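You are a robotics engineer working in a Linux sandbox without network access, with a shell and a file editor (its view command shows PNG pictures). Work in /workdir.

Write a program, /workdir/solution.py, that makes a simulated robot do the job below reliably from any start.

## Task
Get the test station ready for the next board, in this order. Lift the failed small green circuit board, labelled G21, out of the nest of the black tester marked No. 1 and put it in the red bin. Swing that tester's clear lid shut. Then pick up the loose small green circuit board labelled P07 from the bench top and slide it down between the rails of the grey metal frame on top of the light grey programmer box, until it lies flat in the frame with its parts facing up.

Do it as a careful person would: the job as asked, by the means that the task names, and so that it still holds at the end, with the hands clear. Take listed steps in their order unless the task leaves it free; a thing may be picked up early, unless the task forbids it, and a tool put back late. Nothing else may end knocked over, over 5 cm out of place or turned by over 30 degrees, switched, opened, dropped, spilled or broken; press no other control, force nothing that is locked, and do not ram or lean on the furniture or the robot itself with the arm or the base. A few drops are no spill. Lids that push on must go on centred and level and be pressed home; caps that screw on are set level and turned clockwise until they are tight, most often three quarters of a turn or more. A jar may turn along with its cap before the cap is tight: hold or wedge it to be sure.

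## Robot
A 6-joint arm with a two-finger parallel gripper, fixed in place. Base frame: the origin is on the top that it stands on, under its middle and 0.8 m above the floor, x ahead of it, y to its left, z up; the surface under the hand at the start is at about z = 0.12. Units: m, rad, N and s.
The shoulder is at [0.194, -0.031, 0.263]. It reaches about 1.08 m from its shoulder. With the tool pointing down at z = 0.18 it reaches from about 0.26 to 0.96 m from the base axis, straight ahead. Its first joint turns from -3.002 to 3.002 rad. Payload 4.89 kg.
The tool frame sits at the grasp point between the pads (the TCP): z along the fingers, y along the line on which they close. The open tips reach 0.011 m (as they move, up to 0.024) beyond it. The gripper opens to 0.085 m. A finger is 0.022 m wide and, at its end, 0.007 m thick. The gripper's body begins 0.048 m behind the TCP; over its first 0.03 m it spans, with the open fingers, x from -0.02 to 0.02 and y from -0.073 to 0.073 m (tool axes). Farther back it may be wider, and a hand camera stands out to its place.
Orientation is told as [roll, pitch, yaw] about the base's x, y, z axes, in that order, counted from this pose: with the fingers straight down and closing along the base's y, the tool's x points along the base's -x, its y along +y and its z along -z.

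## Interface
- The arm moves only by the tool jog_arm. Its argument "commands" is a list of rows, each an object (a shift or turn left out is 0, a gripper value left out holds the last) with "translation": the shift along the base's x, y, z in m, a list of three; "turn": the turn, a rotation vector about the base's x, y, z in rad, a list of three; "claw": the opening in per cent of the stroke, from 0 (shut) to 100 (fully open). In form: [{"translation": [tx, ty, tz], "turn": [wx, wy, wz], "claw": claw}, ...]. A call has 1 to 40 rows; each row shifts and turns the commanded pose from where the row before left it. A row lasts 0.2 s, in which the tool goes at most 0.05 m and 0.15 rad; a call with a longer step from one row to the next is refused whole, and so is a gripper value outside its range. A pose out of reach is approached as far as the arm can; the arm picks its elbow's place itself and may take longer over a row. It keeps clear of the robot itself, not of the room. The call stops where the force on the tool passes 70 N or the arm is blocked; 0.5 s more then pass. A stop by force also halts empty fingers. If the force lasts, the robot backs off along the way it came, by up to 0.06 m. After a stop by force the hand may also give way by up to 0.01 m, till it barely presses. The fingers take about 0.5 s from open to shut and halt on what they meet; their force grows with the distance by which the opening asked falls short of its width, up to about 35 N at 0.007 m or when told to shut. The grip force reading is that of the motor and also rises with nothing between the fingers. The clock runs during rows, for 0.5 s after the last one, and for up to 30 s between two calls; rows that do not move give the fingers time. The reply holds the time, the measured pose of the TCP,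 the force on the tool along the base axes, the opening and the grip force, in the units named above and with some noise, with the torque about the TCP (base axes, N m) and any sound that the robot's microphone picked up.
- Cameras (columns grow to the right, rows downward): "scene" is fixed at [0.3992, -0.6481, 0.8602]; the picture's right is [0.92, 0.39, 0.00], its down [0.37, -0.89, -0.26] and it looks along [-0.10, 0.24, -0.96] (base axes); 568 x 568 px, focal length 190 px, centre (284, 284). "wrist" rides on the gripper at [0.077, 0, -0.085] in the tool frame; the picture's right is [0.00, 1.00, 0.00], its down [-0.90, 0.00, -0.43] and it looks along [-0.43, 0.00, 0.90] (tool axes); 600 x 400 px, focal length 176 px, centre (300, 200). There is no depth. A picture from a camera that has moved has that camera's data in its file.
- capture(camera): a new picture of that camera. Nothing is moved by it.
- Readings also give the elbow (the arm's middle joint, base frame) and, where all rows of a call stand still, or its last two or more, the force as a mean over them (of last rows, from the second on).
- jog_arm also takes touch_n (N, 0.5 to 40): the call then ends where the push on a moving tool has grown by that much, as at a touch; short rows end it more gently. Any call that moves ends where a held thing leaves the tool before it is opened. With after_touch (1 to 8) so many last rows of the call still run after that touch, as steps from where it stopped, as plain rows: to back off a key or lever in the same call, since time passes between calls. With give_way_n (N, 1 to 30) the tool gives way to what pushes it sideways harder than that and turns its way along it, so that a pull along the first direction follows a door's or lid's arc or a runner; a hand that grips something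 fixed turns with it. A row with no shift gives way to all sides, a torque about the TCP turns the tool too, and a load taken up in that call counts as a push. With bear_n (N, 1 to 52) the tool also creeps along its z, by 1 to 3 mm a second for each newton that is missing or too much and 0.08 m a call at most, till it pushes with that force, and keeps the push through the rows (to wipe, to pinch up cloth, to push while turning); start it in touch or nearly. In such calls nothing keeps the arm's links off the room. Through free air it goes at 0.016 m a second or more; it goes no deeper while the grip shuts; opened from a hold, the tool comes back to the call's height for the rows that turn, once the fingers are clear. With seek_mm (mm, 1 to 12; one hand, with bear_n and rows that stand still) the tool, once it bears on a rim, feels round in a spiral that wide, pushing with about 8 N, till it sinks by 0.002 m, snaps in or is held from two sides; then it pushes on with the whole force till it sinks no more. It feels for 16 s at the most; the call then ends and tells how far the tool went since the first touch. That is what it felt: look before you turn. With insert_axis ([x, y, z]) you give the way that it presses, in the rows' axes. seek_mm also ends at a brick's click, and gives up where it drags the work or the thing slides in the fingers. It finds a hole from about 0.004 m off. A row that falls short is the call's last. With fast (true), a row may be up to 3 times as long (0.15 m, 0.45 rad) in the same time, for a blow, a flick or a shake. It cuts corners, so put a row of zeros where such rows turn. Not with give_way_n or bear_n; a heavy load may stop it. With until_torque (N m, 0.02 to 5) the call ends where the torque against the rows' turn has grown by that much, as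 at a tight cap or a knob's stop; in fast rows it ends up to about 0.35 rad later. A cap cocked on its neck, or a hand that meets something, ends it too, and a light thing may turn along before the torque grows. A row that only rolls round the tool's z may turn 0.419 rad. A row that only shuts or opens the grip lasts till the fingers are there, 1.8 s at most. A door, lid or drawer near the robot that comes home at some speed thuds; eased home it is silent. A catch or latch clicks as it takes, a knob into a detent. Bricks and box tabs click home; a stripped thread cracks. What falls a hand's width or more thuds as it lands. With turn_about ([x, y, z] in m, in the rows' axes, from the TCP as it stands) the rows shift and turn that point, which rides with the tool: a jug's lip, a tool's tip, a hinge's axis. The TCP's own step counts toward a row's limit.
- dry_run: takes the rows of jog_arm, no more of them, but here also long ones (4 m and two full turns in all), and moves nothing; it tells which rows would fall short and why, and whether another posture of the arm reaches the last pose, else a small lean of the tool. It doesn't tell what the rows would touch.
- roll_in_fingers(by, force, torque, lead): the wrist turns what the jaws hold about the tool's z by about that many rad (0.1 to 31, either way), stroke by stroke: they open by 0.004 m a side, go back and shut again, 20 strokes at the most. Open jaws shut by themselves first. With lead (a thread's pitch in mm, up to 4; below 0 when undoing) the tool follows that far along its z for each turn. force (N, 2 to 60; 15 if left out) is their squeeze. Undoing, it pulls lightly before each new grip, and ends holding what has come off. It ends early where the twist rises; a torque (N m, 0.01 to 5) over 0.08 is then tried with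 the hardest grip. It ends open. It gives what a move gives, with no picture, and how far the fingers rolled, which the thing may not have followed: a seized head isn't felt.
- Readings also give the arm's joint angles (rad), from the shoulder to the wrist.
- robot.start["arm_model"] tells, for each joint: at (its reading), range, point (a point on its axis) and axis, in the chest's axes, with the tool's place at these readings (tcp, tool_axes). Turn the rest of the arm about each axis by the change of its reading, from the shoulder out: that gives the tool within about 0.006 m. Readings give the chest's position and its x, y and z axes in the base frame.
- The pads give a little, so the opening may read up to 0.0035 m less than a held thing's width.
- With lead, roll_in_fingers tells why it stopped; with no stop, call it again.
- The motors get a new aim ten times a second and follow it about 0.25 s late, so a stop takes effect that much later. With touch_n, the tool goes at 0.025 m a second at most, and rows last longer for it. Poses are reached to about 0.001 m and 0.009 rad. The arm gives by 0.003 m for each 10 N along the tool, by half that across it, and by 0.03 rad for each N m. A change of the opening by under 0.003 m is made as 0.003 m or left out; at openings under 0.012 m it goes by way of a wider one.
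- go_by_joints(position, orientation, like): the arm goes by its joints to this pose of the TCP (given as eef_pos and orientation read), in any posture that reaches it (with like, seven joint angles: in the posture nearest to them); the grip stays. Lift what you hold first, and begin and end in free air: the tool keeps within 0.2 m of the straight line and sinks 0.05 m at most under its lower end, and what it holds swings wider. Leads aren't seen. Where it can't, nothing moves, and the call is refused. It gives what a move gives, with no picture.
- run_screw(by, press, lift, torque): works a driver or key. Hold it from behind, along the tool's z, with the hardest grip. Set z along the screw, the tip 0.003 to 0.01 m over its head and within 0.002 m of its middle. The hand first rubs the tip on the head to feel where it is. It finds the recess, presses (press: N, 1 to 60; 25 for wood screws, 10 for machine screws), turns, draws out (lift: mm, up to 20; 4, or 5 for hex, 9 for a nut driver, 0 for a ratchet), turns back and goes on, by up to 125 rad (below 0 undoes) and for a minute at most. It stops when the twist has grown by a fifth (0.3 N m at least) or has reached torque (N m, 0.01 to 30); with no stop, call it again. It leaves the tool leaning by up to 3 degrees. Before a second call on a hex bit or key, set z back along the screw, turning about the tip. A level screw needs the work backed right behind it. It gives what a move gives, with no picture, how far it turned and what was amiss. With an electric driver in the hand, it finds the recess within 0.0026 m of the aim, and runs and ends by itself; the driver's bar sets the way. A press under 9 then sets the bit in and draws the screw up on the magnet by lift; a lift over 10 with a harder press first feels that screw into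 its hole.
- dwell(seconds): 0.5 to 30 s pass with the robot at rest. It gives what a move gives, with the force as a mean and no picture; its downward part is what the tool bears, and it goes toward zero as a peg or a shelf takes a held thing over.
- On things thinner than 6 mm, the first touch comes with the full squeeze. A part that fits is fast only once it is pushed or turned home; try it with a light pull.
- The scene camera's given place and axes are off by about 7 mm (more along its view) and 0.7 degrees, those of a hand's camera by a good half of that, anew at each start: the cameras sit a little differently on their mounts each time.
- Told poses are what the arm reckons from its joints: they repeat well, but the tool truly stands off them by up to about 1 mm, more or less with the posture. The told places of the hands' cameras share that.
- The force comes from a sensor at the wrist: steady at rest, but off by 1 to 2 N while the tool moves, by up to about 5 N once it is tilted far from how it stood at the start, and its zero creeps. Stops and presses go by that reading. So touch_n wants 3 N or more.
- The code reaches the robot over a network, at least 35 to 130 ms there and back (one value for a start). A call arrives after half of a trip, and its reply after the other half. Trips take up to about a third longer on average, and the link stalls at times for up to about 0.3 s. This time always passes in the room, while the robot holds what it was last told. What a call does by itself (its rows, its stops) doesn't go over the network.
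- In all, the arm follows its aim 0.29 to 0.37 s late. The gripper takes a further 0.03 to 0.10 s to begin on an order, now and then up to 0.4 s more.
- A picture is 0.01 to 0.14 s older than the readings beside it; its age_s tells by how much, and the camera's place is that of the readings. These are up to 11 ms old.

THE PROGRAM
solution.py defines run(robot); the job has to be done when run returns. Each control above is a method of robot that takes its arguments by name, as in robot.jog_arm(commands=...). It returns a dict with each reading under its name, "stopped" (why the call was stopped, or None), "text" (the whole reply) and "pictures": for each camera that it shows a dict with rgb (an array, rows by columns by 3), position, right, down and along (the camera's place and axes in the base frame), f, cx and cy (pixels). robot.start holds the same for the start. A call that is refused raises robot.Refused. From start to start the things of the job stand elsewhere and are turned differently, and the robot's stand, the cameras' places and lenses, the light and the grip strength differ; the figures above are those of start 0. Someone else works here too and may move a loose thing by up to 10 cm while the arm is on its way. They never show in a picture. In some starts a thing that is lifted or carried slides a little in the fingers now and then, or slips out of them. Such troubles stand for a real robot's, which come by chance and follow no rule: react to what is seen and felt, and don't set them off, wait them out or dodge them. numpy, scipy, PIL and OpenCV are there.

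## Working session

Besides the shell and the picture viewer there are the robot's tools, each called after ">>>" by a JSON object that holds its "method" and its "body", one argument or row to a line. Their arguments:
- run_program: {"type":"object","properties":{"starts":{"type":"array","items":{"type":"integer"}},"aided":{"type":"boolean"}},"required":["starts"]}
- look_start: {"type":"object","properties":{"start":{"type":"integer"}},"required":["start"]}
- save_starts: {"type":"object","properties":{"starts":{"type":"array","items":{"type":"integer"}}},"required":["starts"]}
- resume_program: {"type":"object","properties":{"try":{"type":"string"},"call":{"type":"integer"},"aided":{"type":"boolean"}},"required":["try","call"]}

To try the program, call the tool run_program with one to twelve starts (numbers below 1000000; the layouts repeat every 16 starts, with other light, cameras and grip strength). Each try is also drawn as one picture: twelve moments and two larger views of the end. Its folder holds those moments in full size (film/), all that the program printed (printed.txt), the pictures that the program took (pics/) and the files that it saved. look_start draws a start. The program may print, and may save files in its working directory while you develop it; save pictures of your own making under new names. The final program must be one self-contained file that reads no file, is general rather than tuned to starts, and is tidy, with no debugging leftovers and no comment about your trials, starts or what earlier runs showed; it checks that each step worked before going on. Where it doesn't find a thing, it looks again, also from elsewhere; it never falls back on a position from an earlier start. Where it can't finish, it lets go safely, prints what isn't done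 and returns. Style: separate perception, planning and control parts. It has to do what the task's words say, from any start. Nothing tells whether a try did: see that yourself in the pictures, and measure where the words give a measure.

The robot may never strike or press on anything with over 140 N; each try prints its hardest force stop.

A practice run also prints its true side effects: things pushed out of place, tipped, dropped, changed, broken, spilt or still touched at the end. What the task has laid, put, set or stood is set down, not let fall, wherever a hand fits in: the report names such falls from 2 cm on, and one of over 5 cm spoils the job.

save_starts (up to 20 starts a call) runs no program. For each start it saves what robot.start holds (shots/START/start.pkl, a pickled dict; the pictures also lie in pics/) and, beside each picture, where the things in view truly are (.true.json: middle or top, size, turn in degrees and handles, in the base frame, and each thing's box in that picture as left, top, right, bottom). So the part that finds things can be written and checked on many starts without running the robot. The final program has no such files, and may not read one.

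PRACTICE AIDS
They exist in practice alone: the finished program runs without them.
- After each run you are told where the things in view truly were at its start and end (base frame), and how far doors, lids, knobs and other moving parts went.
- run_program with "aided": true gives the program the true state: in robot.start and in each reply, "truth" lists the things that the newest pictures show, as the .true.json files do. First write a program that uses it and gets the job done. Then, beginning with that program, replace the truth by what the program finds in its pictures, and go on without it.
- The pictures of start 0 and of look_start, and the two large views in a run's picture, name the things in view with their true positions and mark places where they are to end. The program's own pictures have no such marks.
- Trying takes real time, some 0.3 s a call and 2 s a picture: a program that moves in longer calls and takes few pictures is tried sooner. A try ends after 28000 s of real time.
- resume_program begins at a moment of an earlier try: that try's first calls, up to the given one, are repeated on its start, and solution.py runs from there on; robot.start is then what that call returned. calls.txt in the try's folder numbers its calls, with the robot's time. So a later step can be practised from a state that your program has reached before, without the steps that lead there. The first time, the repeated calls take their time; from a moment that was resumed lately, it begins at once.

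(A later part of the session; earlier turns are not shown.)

```bash
cd /workdir && cat mk.sh && wc -l src/*.py && cat src/1_head.py src/2_models.py
```

```text
#!/bin/sh
# mk.sh [final]
cd /workdir; cat src/[1-6]_*.py > solution.py
[ "$1" = final ] || cat dev/dbg.py $1 >> solution.py
python -m py_compile solution.py
   95 src/1_head.py
  125 src/2_models.py
  260 src/3_perception.py
  167 src/4_planning.py
   81 src/5_control.py
  333 src/6_job.py
 1061 total
"""Get the test station ready: board G21 into the red bin, the tester's lid shut, board P07 into the programmer.

Parts: geometry, models of the things, perception, planning, control and the job.
Units are m and rad, except in the drawings of the models (mm) and where a name says degrees.
"""
from dataclasses import dataclass
from functools import cache
from itertools import islice, product

import cv2
import numpy as np
from scipy.optimize import least_squares, minimize
from scipy.spatial.transform import Rotation
from scipy.special import ndtr

MM = 0.001
DEG = np.pi / 180


class Trouble(Exception):
    """Something did not go as planned."""


# ---------------------------------------------------------------------------------------------------------------------
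# Geometry
# ---------------------------------------------------------------------------------------------------------------------

def turn(axis, angle):
    return Rotation.from_euler(axis, angle).as_matrix()


def wrap(angle):
    return (angle + np.pi) % (2 * np.pi) - np.pi


class Pose:
    """A place p and the axes R (columns) of a frame."""

    def __init__(self, p=(0, 0, 0), R=np.eye(3)):
        self.p, self.R = np.array(p, float), np.array(R, float)

    def __matmul__(self, other):
        return Pose(self.apply(other.p), self.R @ other.R)

    def inverse(self):
        return Pose(-self.p @ self.R, self.R.T)

    def apply(self, points):
        return np.asarray(points) @ self.R.T + self.p

    def local(self, points):
        return (np.asarray(points) - self.p) @ self.R

    def shifted(self, shift):
        return Pose(self.p + shift, self.R)

    def raised(self, height):
        return self.shifted((0, 0, height))

    def at_height(self, z):
        return self.raised(z - self.p[2])

    def nudged(self, step):
        """This pose after a shift (step[:3]) and a turn (step[3:]) in its own axes."""
        return self @ Pose(step[:3], Rotation.from_rotvec(step[3:]).as_matrix())

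    def way_to(self, other):
        """The shift and the rotation vector, in the outer axes, that lead to the other pose."""
        return other.p - self.p, Rotation.from_matrix(other.R @ self.R.T).as_rotvec()

    def near(self, other, distance, angle):
        shift, rotation = self.way_to(other)
        return np.linalg.norm(shift) <= distance and np.linalg.norm(rotation) <= angle

    @property
    def yaw(self):
        return np.arctan2(-self.R[0, 1], self.R[1, 1])

    @property
    def tilt(self):
        return np.arccos(np.clip(self.R[2, 2], -1, 1))


def level(x, y, z, yaw=0.0):
    return Pose((x, y, z), turn("z", yaw))


TOOL_DOWN = np.diag([-1.0, 1.0, -1.0])


def tool_pose(p, yaw=0.0, lean=0.0):
    """The tool pointing down; a positive lean about the closing line lifts the camera's side."""
    return Pose(p, turn("z", yaw) @ TOOL_DOWN @ turn("y", lean))


# ---------------------------------------------------------------------------------------------------------------------
# Models of the things
# ---------------------------------------------------------------------------------------------------------------------

@dataclass
class Drawing:
    """What the top of a thing looks like, in its own axes and in mm."""
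    extent: tuple   # x from, x to, y from, y to
    height: float   # of the main face
    ground: tuple   # its colour
    shapes: list    # x, y, width, length, corner radius, colour
    marks: list     # x, y, z, width, length of the patches that fix the pose

    def paint(self, x, y, blur):
        picture = np.full(x.shape + (3,), self.ground, float)
        for cx, cy, width, length, radius, colour in self.shapes:
            dx, dy = abs(x - cx) - width / 2 + radius, abs(y - cy) - length / 2 + radius
            outside = np.hypot(np.maximum(dx, 0), np.maximum(dy, 0)) + np.minimum(np.maximum(dx, dy), 0) - radius
            picture += ndtr(-outside / blur)[..., None] * (colour - picture)
        return picture.astype(np.float32)


def dots(places, size, colour):
    return [(x, y, size, size, size / 2, colour) for x, y, *_ in places]


BLACK, GREY, WHITE = (40, 40, 42), (135, 143, 143), (235, 235, 238)
GREEN, PALE_GREEN, GOLD, YELLOW = (125, 155, 105), (185, 200, 160), (225, 210, 140), (225, 205, 80)

# A board: origin under its middle, y toward the speaker.
BOARD_WIDTH = 0.056
BOARD_PADS = [*product((-20.7, -12.6, -4.3, 3.8), (7.4, -3.3)), *product((-20.7,), (-10.6, -19.3)),
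              *product((3.8, 12.3, 20.3), (-10.6, -19.3, -36.1)), (20.3, -27.6)]
BOARD = Drawing(
    extent=(-28, 28, -42, 42), height=4.3, ground=GREEN,
    shapes=[*dots(BOARD_PADS, 4.2, GOLD), *[(5.5 * k, -39.4, 3.3, 3.7, 0, GOLD) for k in range(-4, 5)],
            (-15.5, -32.1, 19, 9, 0, WHITE), (-15.5, -32.1, 15, 5.5, 0, (180, 180, 180)),
            (-12.2, -16.0, 7.8, 7.8, 0, BLACK), (8, -27, 5.3, 4.8, 0, BLACK), (-19, 2, 4.3, 3.8, 0, BLACK),
            (6.4, -13.6, 9, 3.6, 0, GREY), (19.9, 4.5, 14.2, 11.5, 0, BLACK),
            (-8.8, 26.8, 33.5, 23.5, 10.5, BLACK), (-8.8, 26.8, 26.6, 16.5, 7.2, PALE_GREEN)],
    marks=[(-8.8, 26.8, 9.1, 30, 20), (-12.2, -16, 4.8, 14, 14), (8, -27, 4.8, 11, 11), (-19, 2, 4.8, 10, 14),
           (-15.5, -32.1, 4.3, 23, 13), (12.3, -37, 4.3, 26, 9), (16.3, -15, 4.3, 16, 16), (-0.3, 2, 4.3, 16, 18)])
BOARD_LABEL = (-15.4, -32.1, 4.3, 16.2, 6.6)
BOARD_CORNERS = np.array([(x, y, z) for x, y in ((-28, -42), (28, -42), (28, 10), (10, 42), (-28, 42))
                          for z in (0, 10)]) * MM

# The programmer: origin on the bench under the middle of the frame.
PROGRAMMER_SCREWS = [*product((-39, -13, 13, 39), (-39, 39), (212,)), *product((-59,), (-18, 12, 37, 72), (200,)),
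                     (-71, 87, 200), (-83, 87, 200), (-71, 100, 200), (39, 169, 200),
                     (-35, 90, 209), (41, 90, 209), (41, 64, 209)]
PROGRAMMER = Drawing(
    extent=(-160, 62, -86, 192), height=204, ground=GREY,
    shapes=[(-63.5, 53, 223, 250, 0, WHITE), (0, 0, 96, 94, 0, GREY), (10, 76, 44, 18, 0, BLACK), *dots(PROGRAMMER_SCREWS, 3, BLACK)],
    marks=[(*screw, 8, 8) for screw in PROGRAMMER_SCREWS])
SEAT = level(0, 0, 0.204, -np.pi / 2)   # of a board that lies in the frame
RAIL_TOP = 0.212

# The tester: origin on the bench under the middle of the nest.
TESTER_SCREWS = [*product((-31.7, 48.3), (90.2, -79.8), (131.8,)), *product((97,), (28.5, -51.5), (125,))]
TESTER = Drawing(
    extent=(-160, 125, -148, 181), height=122, ground=BLACK,
    shapes=[(-162, 16, 100, 340, 0, (170, 170, 170)), (-103, 13, 14, 70, 0, YELLOW), (-75, 152, 40, 27, 0, WHITE),
            (-21, -134, 26, 30, 0, WHITE), *dots(TESTER_SCREWS, 5, WHITE)],
    marks=[*[(*screw, 12, 12) for screw in TESTER_SCREWS], (-103, 13, 121, 16, 86), (-75, 152, 121, 52, 39)])
NEST = level(0, 0, 0.142, np.pi)        # of a board that lies in the nest
LID_HINGE = np.array([0.111, 0, 0.145])
LID_OPEN = 128 * DEG
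HANDLE_RADIUS, HANDLE_WHEN_SHUT, HANDLE_THICKNESS = 0.169, 158.2 * DEG, 0.008

# The bin: origin under its middle, the low front toward -y.
BIN_HALF_WIDTH, BIN_HALF_LENGTH, BIN_HEIGHT, BIN_FRONT, BIN_FLOOR = 0.075, 0.1175, 0.125, 0.065, 0.004
BIN_INSIDE = np.array([0.068, 0.103])   # half width and half length of the free space

# What stands in the way, as upright boxes: x from, x to, y from, y to, top.
PROGRAMMER_BOXES = [
    (-0.175, 0.048, -0.072, 0.178, 0.200),      # the case
    (-0.130, 0.020, 0.178, 0.202, 0.130),       # its switches
    (-0.044, 0.044, -0.030, 0.030, 0.204),      # the frame's floor and rails
    (-0.048, 0.048, -0.047, -0.030, RAIL_TOP), (-0.048, 0.048, 0.030, 0.047, RAIL_TOP),
    (-0.048, -0.044, -0.047, 0.047, RAIL_TOP), (0.044, 0.048, -0.047, 0.047, RAIL_TOP),
    (-0.040, 0.048, 0.055, 0.097, 0.212),       # the plate beside it
    (0.075, 0.282, -0.160, 0.118, 0.092),       # the interface box, its leads, its plugs and its lever
    (0.110, 0.250, 0.118, 0.162, 0.060), (0.170, 0.290, -0.160, -0.020, 0.180), (0.060, 0.130, -0.140, -0.050, 0.278),
    (-0.450, 0.190, 0.675, 1.000, 0.135),       # tester No. 2 and its open lid
    (0.160, 0.340, 0.700, 0.960, 0.280)]
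TESTER_BOXES = [(-0.300, 0.130, -0.150, 0.185, 0.121), (-0.050, 0.066, -0.095, 0.105, 0.131),
                (-0.020, 0.020, -0.040, 0.040, 0.142)]
OPEN_LID_BOXES = [(0.110, 0.200, -0.125, 0.125, 0.230), (0.200, 0.270, -0.125, 0.125, 0.275)]
SHUT_LID_BOXES = [(-0.060, 0.130, -0.125, 0.125, 0.212)]
BIN_BOXES = [(-0.075, 0.075, -0.1175, 0.1175, BIN_FLOOR),
             (-0.075, -0.068, -0.1175, 0.1175, BIN_HEIGHT), (0.068, 0.075, -0.1175, 0.1175, BIN_HEIGHT),
             (-0.075, 0.075, -0.1175, -0.110, BIN_FRONT), (-0.075, 0.075, 0.103, 0.1175, BIN_HEIGHT)]

# The robot.
STROKE = 0.085
FINGER_HALF_WIDTH = 0.011
BASE_AXIS = np.array([0.06, 0.0])
WRIST_BEHIND_TCP, WRIST_LINKS, WRIST_RADIUS = 0.242, (0.100, 0.127), 0.045
CAMERA_IN_TOOL = np.array([0.077, 0, -0.085])


def tip_reach(opening):
    """How far the fingertips lie beyond the TCP."""
    return np.interp(opening, (0, 0.038, 0.056, 0.065, 0.073, 0.085), (0.0238, 0.0228, 0.0199, 0.0178, 0.0155, 0.0108))


def box_surface(*sides, gap=0.008):
    axes = [np.linspace(low, high, int((high - low) / gap) + 2) for low, high in sides]
    points = np.array(list(product(*axes)))
    return points[np.isclose(points[:, :, None], sides).any(axis=(1, 2))]


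@cache
def hand_points(opening):
    """Points on the outside of the hand, in the tool's axes."""
    half, tip, linkage = opening / 2, tip_reach(opening), 0.058 + 0.18 * opening
    finger = box_surface((-FINGER_HALF_WIDTH, FINGER_HALF_WIDTH), (half, half + 0.008), (tip - 0.04, tip))
    return np.vstack([finger, finger * (1, -1, 1),
                      box_surface((-0.02, 0.02), (-linkage, linkage), (-0.095, -0.02)),
                      box_surface((-0.04, 0.04), (-0.04, 0.04), (-0.2, -0.06), gap=0.016),
                      box_surface((-0.057, -0.037), (-0.018, 0.018), (-0.13, -0.085)),      # connector
                      box_surface((0.04, 0.08), (-0.013, 0.013), (-0.135, -0.09)),          # camera and its bracket
                      box_surface((0.08, 0.107), (-0.013, 0.013), (-0.125, -0.081))])
```

```bash
cd /workdir && cat src/3_perception.py
```

```text
# ---------------------------------------------------------------------------------------------------------------------
# Perception
# ---------------------------------------------------------------------------------------------------------------------

ON_A_TOP = np.array([0.02, 0.02, 1e-5, 1e-5, 1e-5, 0.2])      # how far a pose may be from its guess
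NEARLY_LEVEL = np.array([0.02, 0.02, 0.02, 0.015, 0.015, 0.2])
IN_THE_FINGERS = np.array([0.0003, 0.01, 0.005, 0.15, 0.005, 0.003])
ANY_WAY = np.array([0.02, 0.02, 0.02, 0.3, 0.3, 0.3])
MOUNT_PLAY = np.array([0.004, 0.004, 0.007, 0.008, 0.008, 0.008])
MARK_NOISE = 0.3    # px
HAND_FROM_ROW = 218  # the fingers hide the wrist picture below this row


def told_mount(picture, tool):
    """The wrist camera's pose in the tool's axes, as the robot tells it."""
    axes = np.column_stack([picture["right"], picture["down"], picture["along"]])
    return tool.inverse() @ Pose(picture["position"], Rotation.from_matrix(axes).as_matrix())


class View:
    """A wrist picture, taken at a pose of the tool."""

    def __init__(self, picture, tool, mount):
        self.rgb = np.asarray(picture["rgb"], np.float32)
        f, cx, cy = picture["f"], picture["cx"] - 0.5, picture["cy"] - 0.5
        self.lens = np.array([[f, 0, cx], [0, f, cy], [0, 0, 1]])
        self.tool, self.camera = tool, tool @ mount

    def project(self, points, camera=None):
        rays = (camera or self.camera).local(points) @ self.lens.T
        return rays[..., :2] / np.maximum(rays[..., 2:], 0.01)

    def on_plane(self, pixel, z):
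        ray = self.camera.R @ np.linalg.solve(self.lens, [*pixel, 1])
        return self.camera.p + ray * (z - self.camera.p[2]) / ray[2]

    def shows(self, point):
        u, v = self.project(point)
        return 5 < u < self.rgb.shape[1] - 5 and 5 < v < 0.75 * self.rgb.shape[0]

    def pixel_size(self, point):
        return max(self.camera.local(point)[2], 0.05) / self.lens[0, 0]

    def rectify(self, plane, xs, ys):
        """The picture on the grid xs by ys (evenly spaced) of a pose's x-y plane."""
        seen = self.camera.inverse() @ plane
        grid = np.column_stack([seen.R[:, 0] * (xs[1] - xs[0]), seen.R[:, 1] * (ys[1] - ys[0]),
                                seen.apply((xs[0], ys[0], 0))])
        return cv2.warpPerspective(self.rgb, self.lens @ grid, (len(xs), len(ys)), borderValue=GREY,
                                   flags=cv2.INTER_LINEAR | cv2.WARP_INVERSE_MAP)


def centred_grid(size, step, extra=0):
    half = int(size / step / 2) + extra
    return np.arange(-half, half + 1) * step


class Patch:
    """A part of a drawing, painted as sharp as a camera with the given pixel size would show it."""

    def __init__(self, drawing, x, y, z, width, length, step, pixel):
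        self.middle, self.size, self.step = np.array([x, y, z]) * MM, (width * MM, length * MM), step
        xs, ys = (centred_grid(size, step) / MM for size in self.size)
        self.picture = drawing.paint(*np.meshgrid(x + xs, y + ys), 0.7 * pixel / MM)

    def likeness(self, view, pose, radius):
        """How well the patch matches, for each shift within a radius of where the pose puts it."""
        extra = int(radius / self.step) + 1
        seen = view.rectify(pose @ Pose(self.middle), *(centred_grid(size, self.step, extra) for size in self.size))
        return cv2.matchTemplate(seen, self.picture, cv2.TM_CCOEFF_NORMED)


def peak(likeness, step):
    """The top of a map of likeness and the shift to it from the map's middle; 0 if it lies on the rim."""
    row, column = np.unravel_index(likeness.argmax(), likeness.shape)
    middle = len(likeness) // 2
    if not (0 < row < 2 * middle and 0 < column < 2 * middle):
        return 0.0, np.zeros(3)
    across, along = likeness[row, column - 1:column + 2], likeness[row - 1:row + 2, column]
    fine = [(a - c) / min(2 * (a - 2 * b + c), -1e-9) for a, b, c in (across, along)]
    return float(likeness[row, column]), np.array([column + fine[0] - middle, row + fine[1] - middle, 0]) * step


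def best_match(view, patches, guesses, radius):
    """The likeness and the pose, within a radius of one of the guesses, at which the patches together match best."""
    found = []
    for guess in guesses:
        likeness, shift = peak(np.mean([patch.likeness(view, guess, radius) for patch in patches], axis=0),
                               patches[0].step)
        found.append((likeness, guess @ Pose(shift)))
    return max(found, key=lambda item: item[0])


def turned(pose, span, step):
    return [pose @ level(0, 0, 0, yaw) for yaw in centred_grid(2.001 * span, step)]


def search(view, drawing, guess, radius, span=np.pi, step=6 * DEG):
    """The likeness and pose of a drawing's best match in the plane of the guess, within a radius and a span of yaw."""
    x0, x1, y0, y1 = drawing.extent
    pixel = view.pixel_size(guess.apply((0, 0, drawing.height * MM)))
    whole = Patch(drawing, (x0 + x1) / 2, (y0 + y1) / 2, drawing.height, x1 - x0, y1 - y0, pixel, 1.5 * pixel)
    return best_match(view, [whole], turned(guess, span, step), radius)


@dataclass
class Sighting:
    """A thing's pose, with the marks (own axes) that were found and their pixels."""
    pose: Pose
    view: View
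    points: np.ndarray
    pixels: np.ndarray

    def misses(self, pose, camera=None):
        return (self.view.project(pose.apply(self.points), camera) - self.pixels) / MARK_NOISE


def robust_fit(misses, spread):
    """The step that best explains the misses, each of its parts being about as large as its spread at most."""
    fit = least_squares(lambda x: np.concatenate([misses(x * spread).ravel(), 0.3 * x]), np.zeros(len(spread)),
                        loss="cauchy", f_scale=1.5)
    return fit.x * spread


def sight(view, drawing, pose, spread, radii=(0.005, 0.002), least=5):
    """Refine a pose on the drawing's marks; None if too few of them agree."""
    guess = pose
    for radius in radii:
        points, pixels = [], []
        for mark in drawing.marks:
            place = pose.apply(np.array(mark[:3]) * MM)
            if view.shows(place):
                pixel = view.pixel_size(place)
                patch = Patch(drawing, *mark, pixel / 3, pixel)
                likeness, shift = peak(patch.likeness(view, pose, radius), patch.step)
                if likeness > 0.45:
                    points.append(patch.middle)
                    pixels.append(view.project(place + pose.R @ shift))
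        if len(points) < least:
            return None
        seen = Sighting(pose, view, np.array(points), np.array(pixels))
        pose = guess.nudged(robust_fit(lambda step: seen.misses(guess.nudged(step)), spread))
    agree = np.linalg.norm(seen.misses(pose), axis=1) < 3
    return Sighting(pose, view, seen.points[agree], seen.pixels[agree]) if agree.sum() >= least else None


def sight_programmer(view, guess):
    """Sight the programmer through a camera that is not yet calibrated, and so may be off in height."""
    pixel = view.pixel_size(guess.apply(SEAT.p))
    screws = [Patch(PROGRAMMER, *mark, pixel, 1.5 * pixel) for mark in PROGRAMMER.marks]
    guesses = [pose.raised(height) for pose in turned(guess, 6 * DEG, 2 * DEG) for height in centred_grid(0.05, 0.006)]
    _, pose = best_match(view, screws, guesses, 0.03)
    return sight(view, PROGRAMMER, pose, NEARLY_LEVEL, least=9)


def calibrate(sightings, mount, guess):
    """The camera's true mount and the pose of a standing thing, from sightings of it at different tool poses."""
    def misses(step):
        return np.concatenate([s.misses(guess.nudged(step[6:]), s.view.camera.nudged(step[:6])) for s in sightings])

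    step = robust_fit(misses, np.concatenate([MOUNT_PLAY, ON_A_TOP]))
    if np.median(abs(misses(step))) > 1.5:
        raise Trouble("the views of the programmer do not agree")
    return mount.nudged(step[:6]), guess.nudged(step[6:])


def green_spots(view):
    """The middles (pixels) of the green patches in a picture, the largest first."""
    red, green, blue = cv2.split(cv2.GaussianBlur(view.rgb, (0, 0), 1.5))
    mask = ((green > red + 1) & (green > 1.08 * blue + 4)).astype(np.uint8)
    mask = cv2.morphologyEx(mask, cv2.MORPH_CLOSE, np.ones((7, 7)))
    _, _, stats, middles = cv2.connectedComponentsWithStats(mask)
    areas = stats[1:, cv2.CC_STAT_AREA]
    return [middles[1 + i] for i in np.argsort(-areas)[:8] if areas[i] > 80]


def sight_board(view, guess, radius, span=np.pi):
    """The pose of a board that lies, parts up, about in the plane of the guess; None if there is none.

    Only from close by can it be told whether the board lies aslant or above that plane."""
    likeness, pose = search(view, BOARD, guess, radius, span)
    if likeness < 0.4:
        return None
    flat, free = sight(view, BOARD, pose, ON_A_TOP), sight(view, BOARD, pose, ANY_WAY)
    close = view.camera.local(pose.p)[2] < 0.2
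    if free and (not flat or (close and not free.pose.near(flat.pose, 0.002, 4 * DEG))):
        return free.pose
    return flat and flat.pose


def sight_held_board(view, guess):
    """The pose of the board in the fingers, where it may have slid or swung from the guess; None if it is not seen."""
    swings = [guess @ Pose(R=turn("x", angle * DEG)) for angle in (0, -12, 12, -24, 24, -36, 36)]
    found = sorted((search(view, BOARD, pose, 0.025, span=0) for pose in swings), key=lambda item: -item[0])
    for _, pose in found[:3]:
        pose = pose.shifted(-pose.R[:, 0] * guess.local(pose.p)[0])
        seen = sight(view, BOARD, pose, IN_THE_FINGERS, radii=(0.006, 0.004, 0.002))
        if seen:
            return seen.pose
    return None


def read_label(view, board, names):
    """The one of the names that a board's label looks most like."""
    x, y, z, width, length = np.array(BOARD_LABEL) * MM
    step = 0.2 * MM
    seen = view.rectify(board @ Pose((x, y, z)), centred_grid(width, step, 4), -centred_grid(length, step, 4))
    blur = 0.6 * view.pixel_size(board.p) / step

    def likeness(name):
        ink = cv2.putText(np.zeros((120, 260), np.uint8), name, (10, 100), cv2.FONT_HERSHEY_SIMPLEX, 3.5, 255, 14)
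        left, top, w, h = cv2.boundingRect(ink)
        ink = cv2.resize(ink[top:top + h, left:left + w], (int(width / step), int(length / step)))
        ink = cv2.GaussianBlur(ink.astype(np.float32), (0, 0), blur, borderType=cv2.BORDER_CONSTANT)
        return cv2.matchTemplate(seen.mean(axis=2), -ink, cv2.TM_CCOEFF_NORMED).max()

    return max(names, key=likeness)


def bin_faces():
    w, n, h = BIN_HALF_WIDTH, BIN_HALF_LENGTH, BIN_HEIGHT
    foot = np.array([(-w, -n, 0), (w, -n, 0), (w, n, 0), (-w, n, 0)]) * (0.94, 0.97, 1)
    rim = np.array([(-w, -n, h), (w, -n, h), (w, n, h), (-w, n, h)])
    front = foot[:2] + (rim[:2] - foot[:2]) * BIN_FRONT / h
    return np.array([foot, [foot[0], foot[1], front[1], front[0]],
                     *[[foot[i], foot[j], rim[j], rim[i]] for i, j in ((1, 2), (2, 3), (3, 0))]])


def find_bin(view, rows=HAND_FROM_ROW, known=None):
    """The pose at which the bin's outline best covers the largest red patch above a row of the picture.

    A known pose is kept unless another one fits clearly better. None if there is neither."""
    red, green, blue = cv2.split(view.rgb[:rows])
    mask = ((red > 1.3 * np.maximum(green, blue) + 12) & (green < 1.25 * blue + 10)).astype(np.uint8)
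    contours, _ = cv2.findContours(cv2.morphologyEx(mask, cv2.MORPH_OPEN, np.ones((3, 3))), cv2.RETR_EXTERNAL,
                                   cv2.CHAIN_APPROX_NONE)
    patch = max(contours, key=cv2.contourArea, default=None)
    if patch is None or cv2.contourArea(patch) < 1500:
        return known
    mask = cv2.drawContours(np.zeros_like(mask), [patch], 0, 255, cv2.FILLED)
    faces = bin_faces()

    def mismatch(x):
        drawn = np.zeros_like(mask)
        for face in view.project(level(x[0], x[1], 0, x[2]).apply(faces)):
            cv2.fillConvexPoly(drawn, np.round(16 * face).astype(np.int32), 255, cv2.LINE_8, 4)
        return cv2.countNonZero(drawn ^ mask) / cv2.countNonZero(mask)

    def improve(x, size):
        simplex = np.vstack([x, x + np.diag([size, size, 10 * size])])
        return minimize(mismatch, x, method="Nelder-Mead", options=dict(initial_simplex=simplex, xatol=size / 20))

    middle = view.on_plane(np.argwhere(mask).mean(axis=0)[::-1], 0.7 * BIN_HEIGHT)
    fits = [improve(np.array([middle[0], middle[1], yaw]), 0.03) for yaw in np.arange(8) * np.pi / 4]
    best = improve(min(fits, key=lambda fit: fit.fun).x, 0.004)
    if best.fun > 0.12 or (known and mismatch([*known.p[:2], known.yaw]) < best.fun + 0.06):
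        return known
    return level(best.x[0], best.x[1], 0, best.x[2])
```

```bash
cd /workdir && cat src/4_planning.py src/5_control.py
```

```text
# ---------------------------------------------------------------------------------------------------------------------
# Planning
# ---------------------------------------------------------------------------------------------------------------------

OPEN_FOR_BOARD = BOARD_WIDTH + 0.011
SHUT_ON_BOARD = BOARD_WIDTH - 0.007


@dataclass
class Scene:
    """What is known of the bench."""
    programmer: Pose = None
    tester: Pose = None
    bin: Pose = None
    lid_shut: bool = False

    def groups(self):
        groups = [(self.programmer, PROGRAMMER_BOXES), (self.bin, BIN_BOXES),
                  (self.tester, TESTER_BOXES + (SHUT_LID_BOXES if self.lid_shut else OPEN_LID_BOXES))]
        return [(pose, boxes) for pose, boxes in groups if pose]

    def distances(self, points):
        """From each point to the nearest box; 0 inside one."""
        squares = np.full(len(points), 1.0)
        for pose, boxes in self.groups():
            x, y, z = pose.local(points).T
            for x0, x1, y0, y1, top in boxes:
                squares = np.minimum(squares, (x - np.clip(x, x0, x1)) ** 2 + (y - np.clip(y, y0, y1)) ** 2
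                                     + np.maximum(z - top, 0) ** 2)
        return np.sqrt(squares)

    def height_at(self, point):
        tops = [0.0]
        for pose, boxes in self.groups():
            x, y, _ = pose.local(point)
            tops += [top for x0, x1, y0, y1, top in boxes if x0 <= x <= x1 and y0 <= y <= y1]
        return max(tops)

    def lying(self, point, yaw=0.0):
        """The pose of a thing that lies on whatever is under a point."""
        return level(point[0], point[1], self.height_at(point), yaw)

    def first_hit(self, eye, target):
        """Where the line from the eye to a target on the bench first meets something."""
        line = np.linspace(eye, target, 300)
        return line[np.argmax((self.distances(line) == 0) | (np.arange(300) == 299))]

    def clearance(self, tool, body):
        """The least distance of the wrist and of the body's points (tool axes) from the things on the bench."""
        return min(self.distances(tool.apply(body)).min(), self.distances(wrist_joints(tool)).min() - WRIST_RADIUS)

    def in_bin(self, point):
        local = self.bin.local(point)
        return abs(local[0]) < BIN_HALF_WIDTH and abs(local[1]) < BIN_HALF_LENGTH and local[2] < BIN_FRONT


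def polar(point):
    x, y = point[:2] - BASE_AXIS
    return np.array([np.hypot(x, y), np.arctan2(y, x)])


def wrist_joints(tool):
    """The middles of the three wrist joints at a pose of the tool."""
    centre = tool.apply((0, 0, -WRIST_BEHIND_TCP))
    radius, bearing = polar(centre)
    sideways = turn("z", bearing - np.arcsin(min(WRIST_LINKS[1] / radius, 1)))[:, 1]
    inward = np.cross(sideways, tool.R[:, 2])
    second = centre + WRIST_LINKS[0] * inward / np.linalg.norm(inward)
    return np.array([centre, second, second - WRIST_LINKS[1] * sideways])


def crowding(tool):
    """How far the wrist comes too near to the robot's stand."""
    return max(0.0, 0.30 - polar(tool.apply((0, 0, -WRIST_BEHIND_TCP)))[0])


def body_points(opening, held=None):
    points = hand_points(round(opening, 3))
    return np.vstack([points, held.apply(BOARD_CORNERS)]) if held else points


def sweep(start, goal, yaw_turn):
    """Poses on a curve round the base from start to goal, on which the tool turns about the vertical by yaw_turn."""
    rest = Rotation.from_matrix((turn("z", yaw_turn) @ start.R).T @ goal.R).as_rotvec()
    length = np.linalg.norm(goal.p[:2] - start.p[:2])
    count = int(np.clip(max(length / 0.04, (abs(yaw_turn) + np.linalg.norm(rest)) / 0.14) + 1, 1, 30))
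    poses = []
    for t in np.linspace(0, 1, count + 1):
        radius, bearing = (1 - t) * polar(start.p) + t * polar(goal.p)
        x, y = BASE_AXIS + radius * np.array([np.cos(bearing), np.sin(bearing)])
        poses.append(Pose((x, y, 0), turn("z", t * yaw_turn) @ start.R @ Rotation.from_rotvec(t * rest).as_matrix()))
    return poses


def plan_routes(scene, start, goal, body):
    """Ways to a goal: straight up, across as low as is clear, straight down. The shorter turn of the wrist first."""
    short = wrap(goal.yaw - start.yaw)
    for yaw_turn in (short, short - np.copysign(2 * np.pi, short)):
        across = sweep(start, goal, yaw_turn)
        margin = np.clip(min(scene.clearance(start, body), scene.clearance(goal, body)), 0.012, 0.02) - 0.001
        height = max(start.p[2], goal.p[2])
        for pose in across:
            while scene.clearance(pose.at_height(height), body) < margin:
                height += 0.01
        for extra in (0, 0.15):
            yield [pose.at_height(height + extra) for pose in across] + [goal]


def viewpoint(target, height, yaw=0.0):
    """The tool pose that puts the camera above a target."""
    tool = tool_pose((target[0], target[1], height), yaw)
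    return tool.shifted(-tool.R[:, 0] * (CAMERA_IN_TOOL[0] - 0.1 * (height - target[2])))


def grasp_in_board(side, lean, along, depth):
    """The tool in a board's axes, the fingers shut on its long edges and their lowest corner at a depth under it."""
    tips = tool_pose((0, along, FINGER_HALF_WIDTH * abs(np.sin(lean)) - depth), np.pi / 2 + side, lean)
    return tips @ Pose((0, 0, -tip_reach(BOARD_WIDTH)))


def plan_grasps(scene, board, best_lean=0.0, depth=0.0):
    """Grasps (tool in the board's axes) that keep clear of other things, the best first."""
    body, rated = body_points(OPEN_FOR_BOARD), []
    for side, lean, along in product((0, np.pi), np.arange(-36, 37, 6) * DEG, (-0.016, -0.004, -0.028)):
        grasp = grasp_in_board(side, lean, along, depth)
        tool = board @ grasp
        room = scene.clearance(tool.raised(0.012), body)
        if room > 0.004:
            cost = (abs(lean - best_lean) / (12 * DEG) + 0.2 * side + 50 * abs(along + 0.016)
                    + 300 * max(0.0, 0.012 - room) + 100 * crowding(tool))
            rated.append((cost, grasp))
    return [grasp for _, grasp in sorted(rated, key=lambda item: item[0])]


def plan_bin_poses(scene, held):
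    """Tool poses in the bin's axes at which the held board is down in the bin and the hand clear of it, best first."""
    body, board, rated = body_points(OPEN_FOR_BOARD, held), held.apply(BOARD_CORNERS), []
    for side, swing, lean, roll, gap in product((0, np.pi), np.array([0, -15, 15]) * DEG, np.arange(-12, 37, 4) * DEG,
                                                np.array([0, -8, 8]) * DEG, (0.001, 0.008, 0.02)):
        tool = tool_pose((0, 0, 0), side + swing, lean) @ Pose(R=turn("x", roll))
        tool = tool.raised(BIN_FLOOR + gap - tool.apply(body)[:, 2].min())
        points = tool.apply(body)
        sunk = points[points[:, 2] < BIN_HEIGHT + 0.005, :2]
        low, high = -BIN_INSIDE - sunk.min(axis=0), BIN_INSIDE - sunk.max(axis=0)
        slack = min(high - low) / 2
        fall = tool.apply(board)[::2, 2].mean() - BIN_FLOOR
        if slack < 0.004 or fall > 0.04:
            continue
        margin = min(slack, 0.009)
        for x, y in product(*np.linspace(low + margin, high - margin, 3).T):
            pose = tool.shifted((x, y, 0))
            room = min(x - low[0], high[0] - x, y - low[1], high[1] - y, 0.02)
            cost = 60 * gap + 300 * max(0.0, fall - 0.016) - 50 * room + abs(roll) + 100 * crowding(scene.bin @ pose)
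            rated.append((cost, pose))
    rated.sort(key=lambda item: item[0])
    return (pose for _, pose in rated if scene.clearance((scene.bin @ pose).raised(0.005), body) > 0.004)


def handle_pose(scene, lid_angle):
    """The tool round the lid's handle; it leans toward the robot, and with the lid while that is far open."""
    around = HANDLE_WHEN_SHUT - lid_angle
    bar = LID_HINGE + HANDLE_RADIUS * np.array([np.cos(around), 0, np.sin(around)])
    with_lid = np.interp(lid_angle, (30 * DEG, LID_OPEN), (0, 30 * DEG))
    axes = turn("y", with_lid) @ tool_pose(bar, -np.pi / 2, -20 * DEG).R
    return scene.tester @ Pose(bar, axes) @ Pose((0, 0, -0.012))


# ---------------------------------------------------------------------------------------------------------------------
# Control
# ---------------------------------------------------------------------------------------------------------------------

FAST, GENTLE, CREEP = 0.048, 0.02, 0.003    # m a row
ROW_TURN, ROWS_IN_A_CALL = 0.145, 40
GIVE = 0.0003                               # m for each N along the tool


def rows_between(poses, step, step_turn=ROW_TURN):
    rows = []
    for before, after in zip(poses, poses[1:]):
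        shift, rotation = before.way_to(after)
        count = int(np.ceil(max(np.linalg.norm(shift) / step, np.linalg.norm(rotation) / step_turn)))
        rows += [dict(translation=(shift / count).tolist(), turn=(rotation / count).tolist()) for _ in range(count)]
    return rows


class Arm:
    """Moves the robot and keeps its latest readings."""

    def __init__(self, robot):
        self.robot = robot
        self.held = None    # the pose of the held board in the tool's axes
        self.clicks = 0
        self.read(robot.start)

    def read(self, reply):
        self.pose = Pose(reply["eef_pos"], Rotation.from_euler("xyz", reply["orientation"]).as_matrix() @ TOOL_DOWN)
        self.opening, self.force = reply["opening"], np.array(reply["force"])
        self.clicks += any("heard" in line and "click" in line for line in reply["text"].splitlines())
        if self.held and not self.grips(BOARD_WIDTH):
            self.held = None
            raise Trouble("the board slipped out of the fingers")
        return reply["stopped"]

    def grips(self, width):
        return abs(self.opening - width) < 0.004

    def picture(self):
        return self.robot.capture(camera="wrist")["pictures"]["wrist"]

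    def reaches(self, poses):
        rows = rows_between([self.pose, *poses], np.inf, np.inf) or [dict(translation=[0, 0, 0])]
        try:
            return "would fall short" not in self.robot.dry_run(commands=rows)["text"]
        except self.robot.Refused:
            return False

    def run_rows(self, rows, **options):
        for first in range(0, len(rows), ROWS_IN_A_CALL):
            stopped = self.read(self.robot.jog_arm(commands=rows[first:first + ROWS_IN_A_CALL], **options))
            if stopped:
                return stopped
        return None

    def move(self, poses, step=FAST):
        """Go through free air along the poses."""
        stopped = self.run_rows(rows_between([self.pose, *poses], step))
        if stopped or not self.pose.near(poses[-1], 0.005, 2 * DEG):
            raise Trouble(f"the arm did not get through ({stopped or 'out of reach'})")

    def feel(self, pose, step=CREEP, force=3):
        """Go toward a pose till something is touched; returns how far short of the pose the tool stopped."""
        self.run_rows(rows_between([self.pose, pose], step), touch_n=force)
        return np.linalg.norm(pose.p - self.pose.p)

    def guide(self, poses, step=GENTLE):
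        """Shift the arm's aim as the poses do, however far a load has pushed the tool off it."""
        stopped = self.run_rows(rows_between(poses, step))
        if stopped:
            raise Trouble(f"the arm was stopped ({stopped})")

    def set_fingers(self, opening):
        self.run_rows([dict(claw=100 * opening / STROKE)])

    def let_go(self, opening):
        self.held = None
        self.set_fingers(opening)
```

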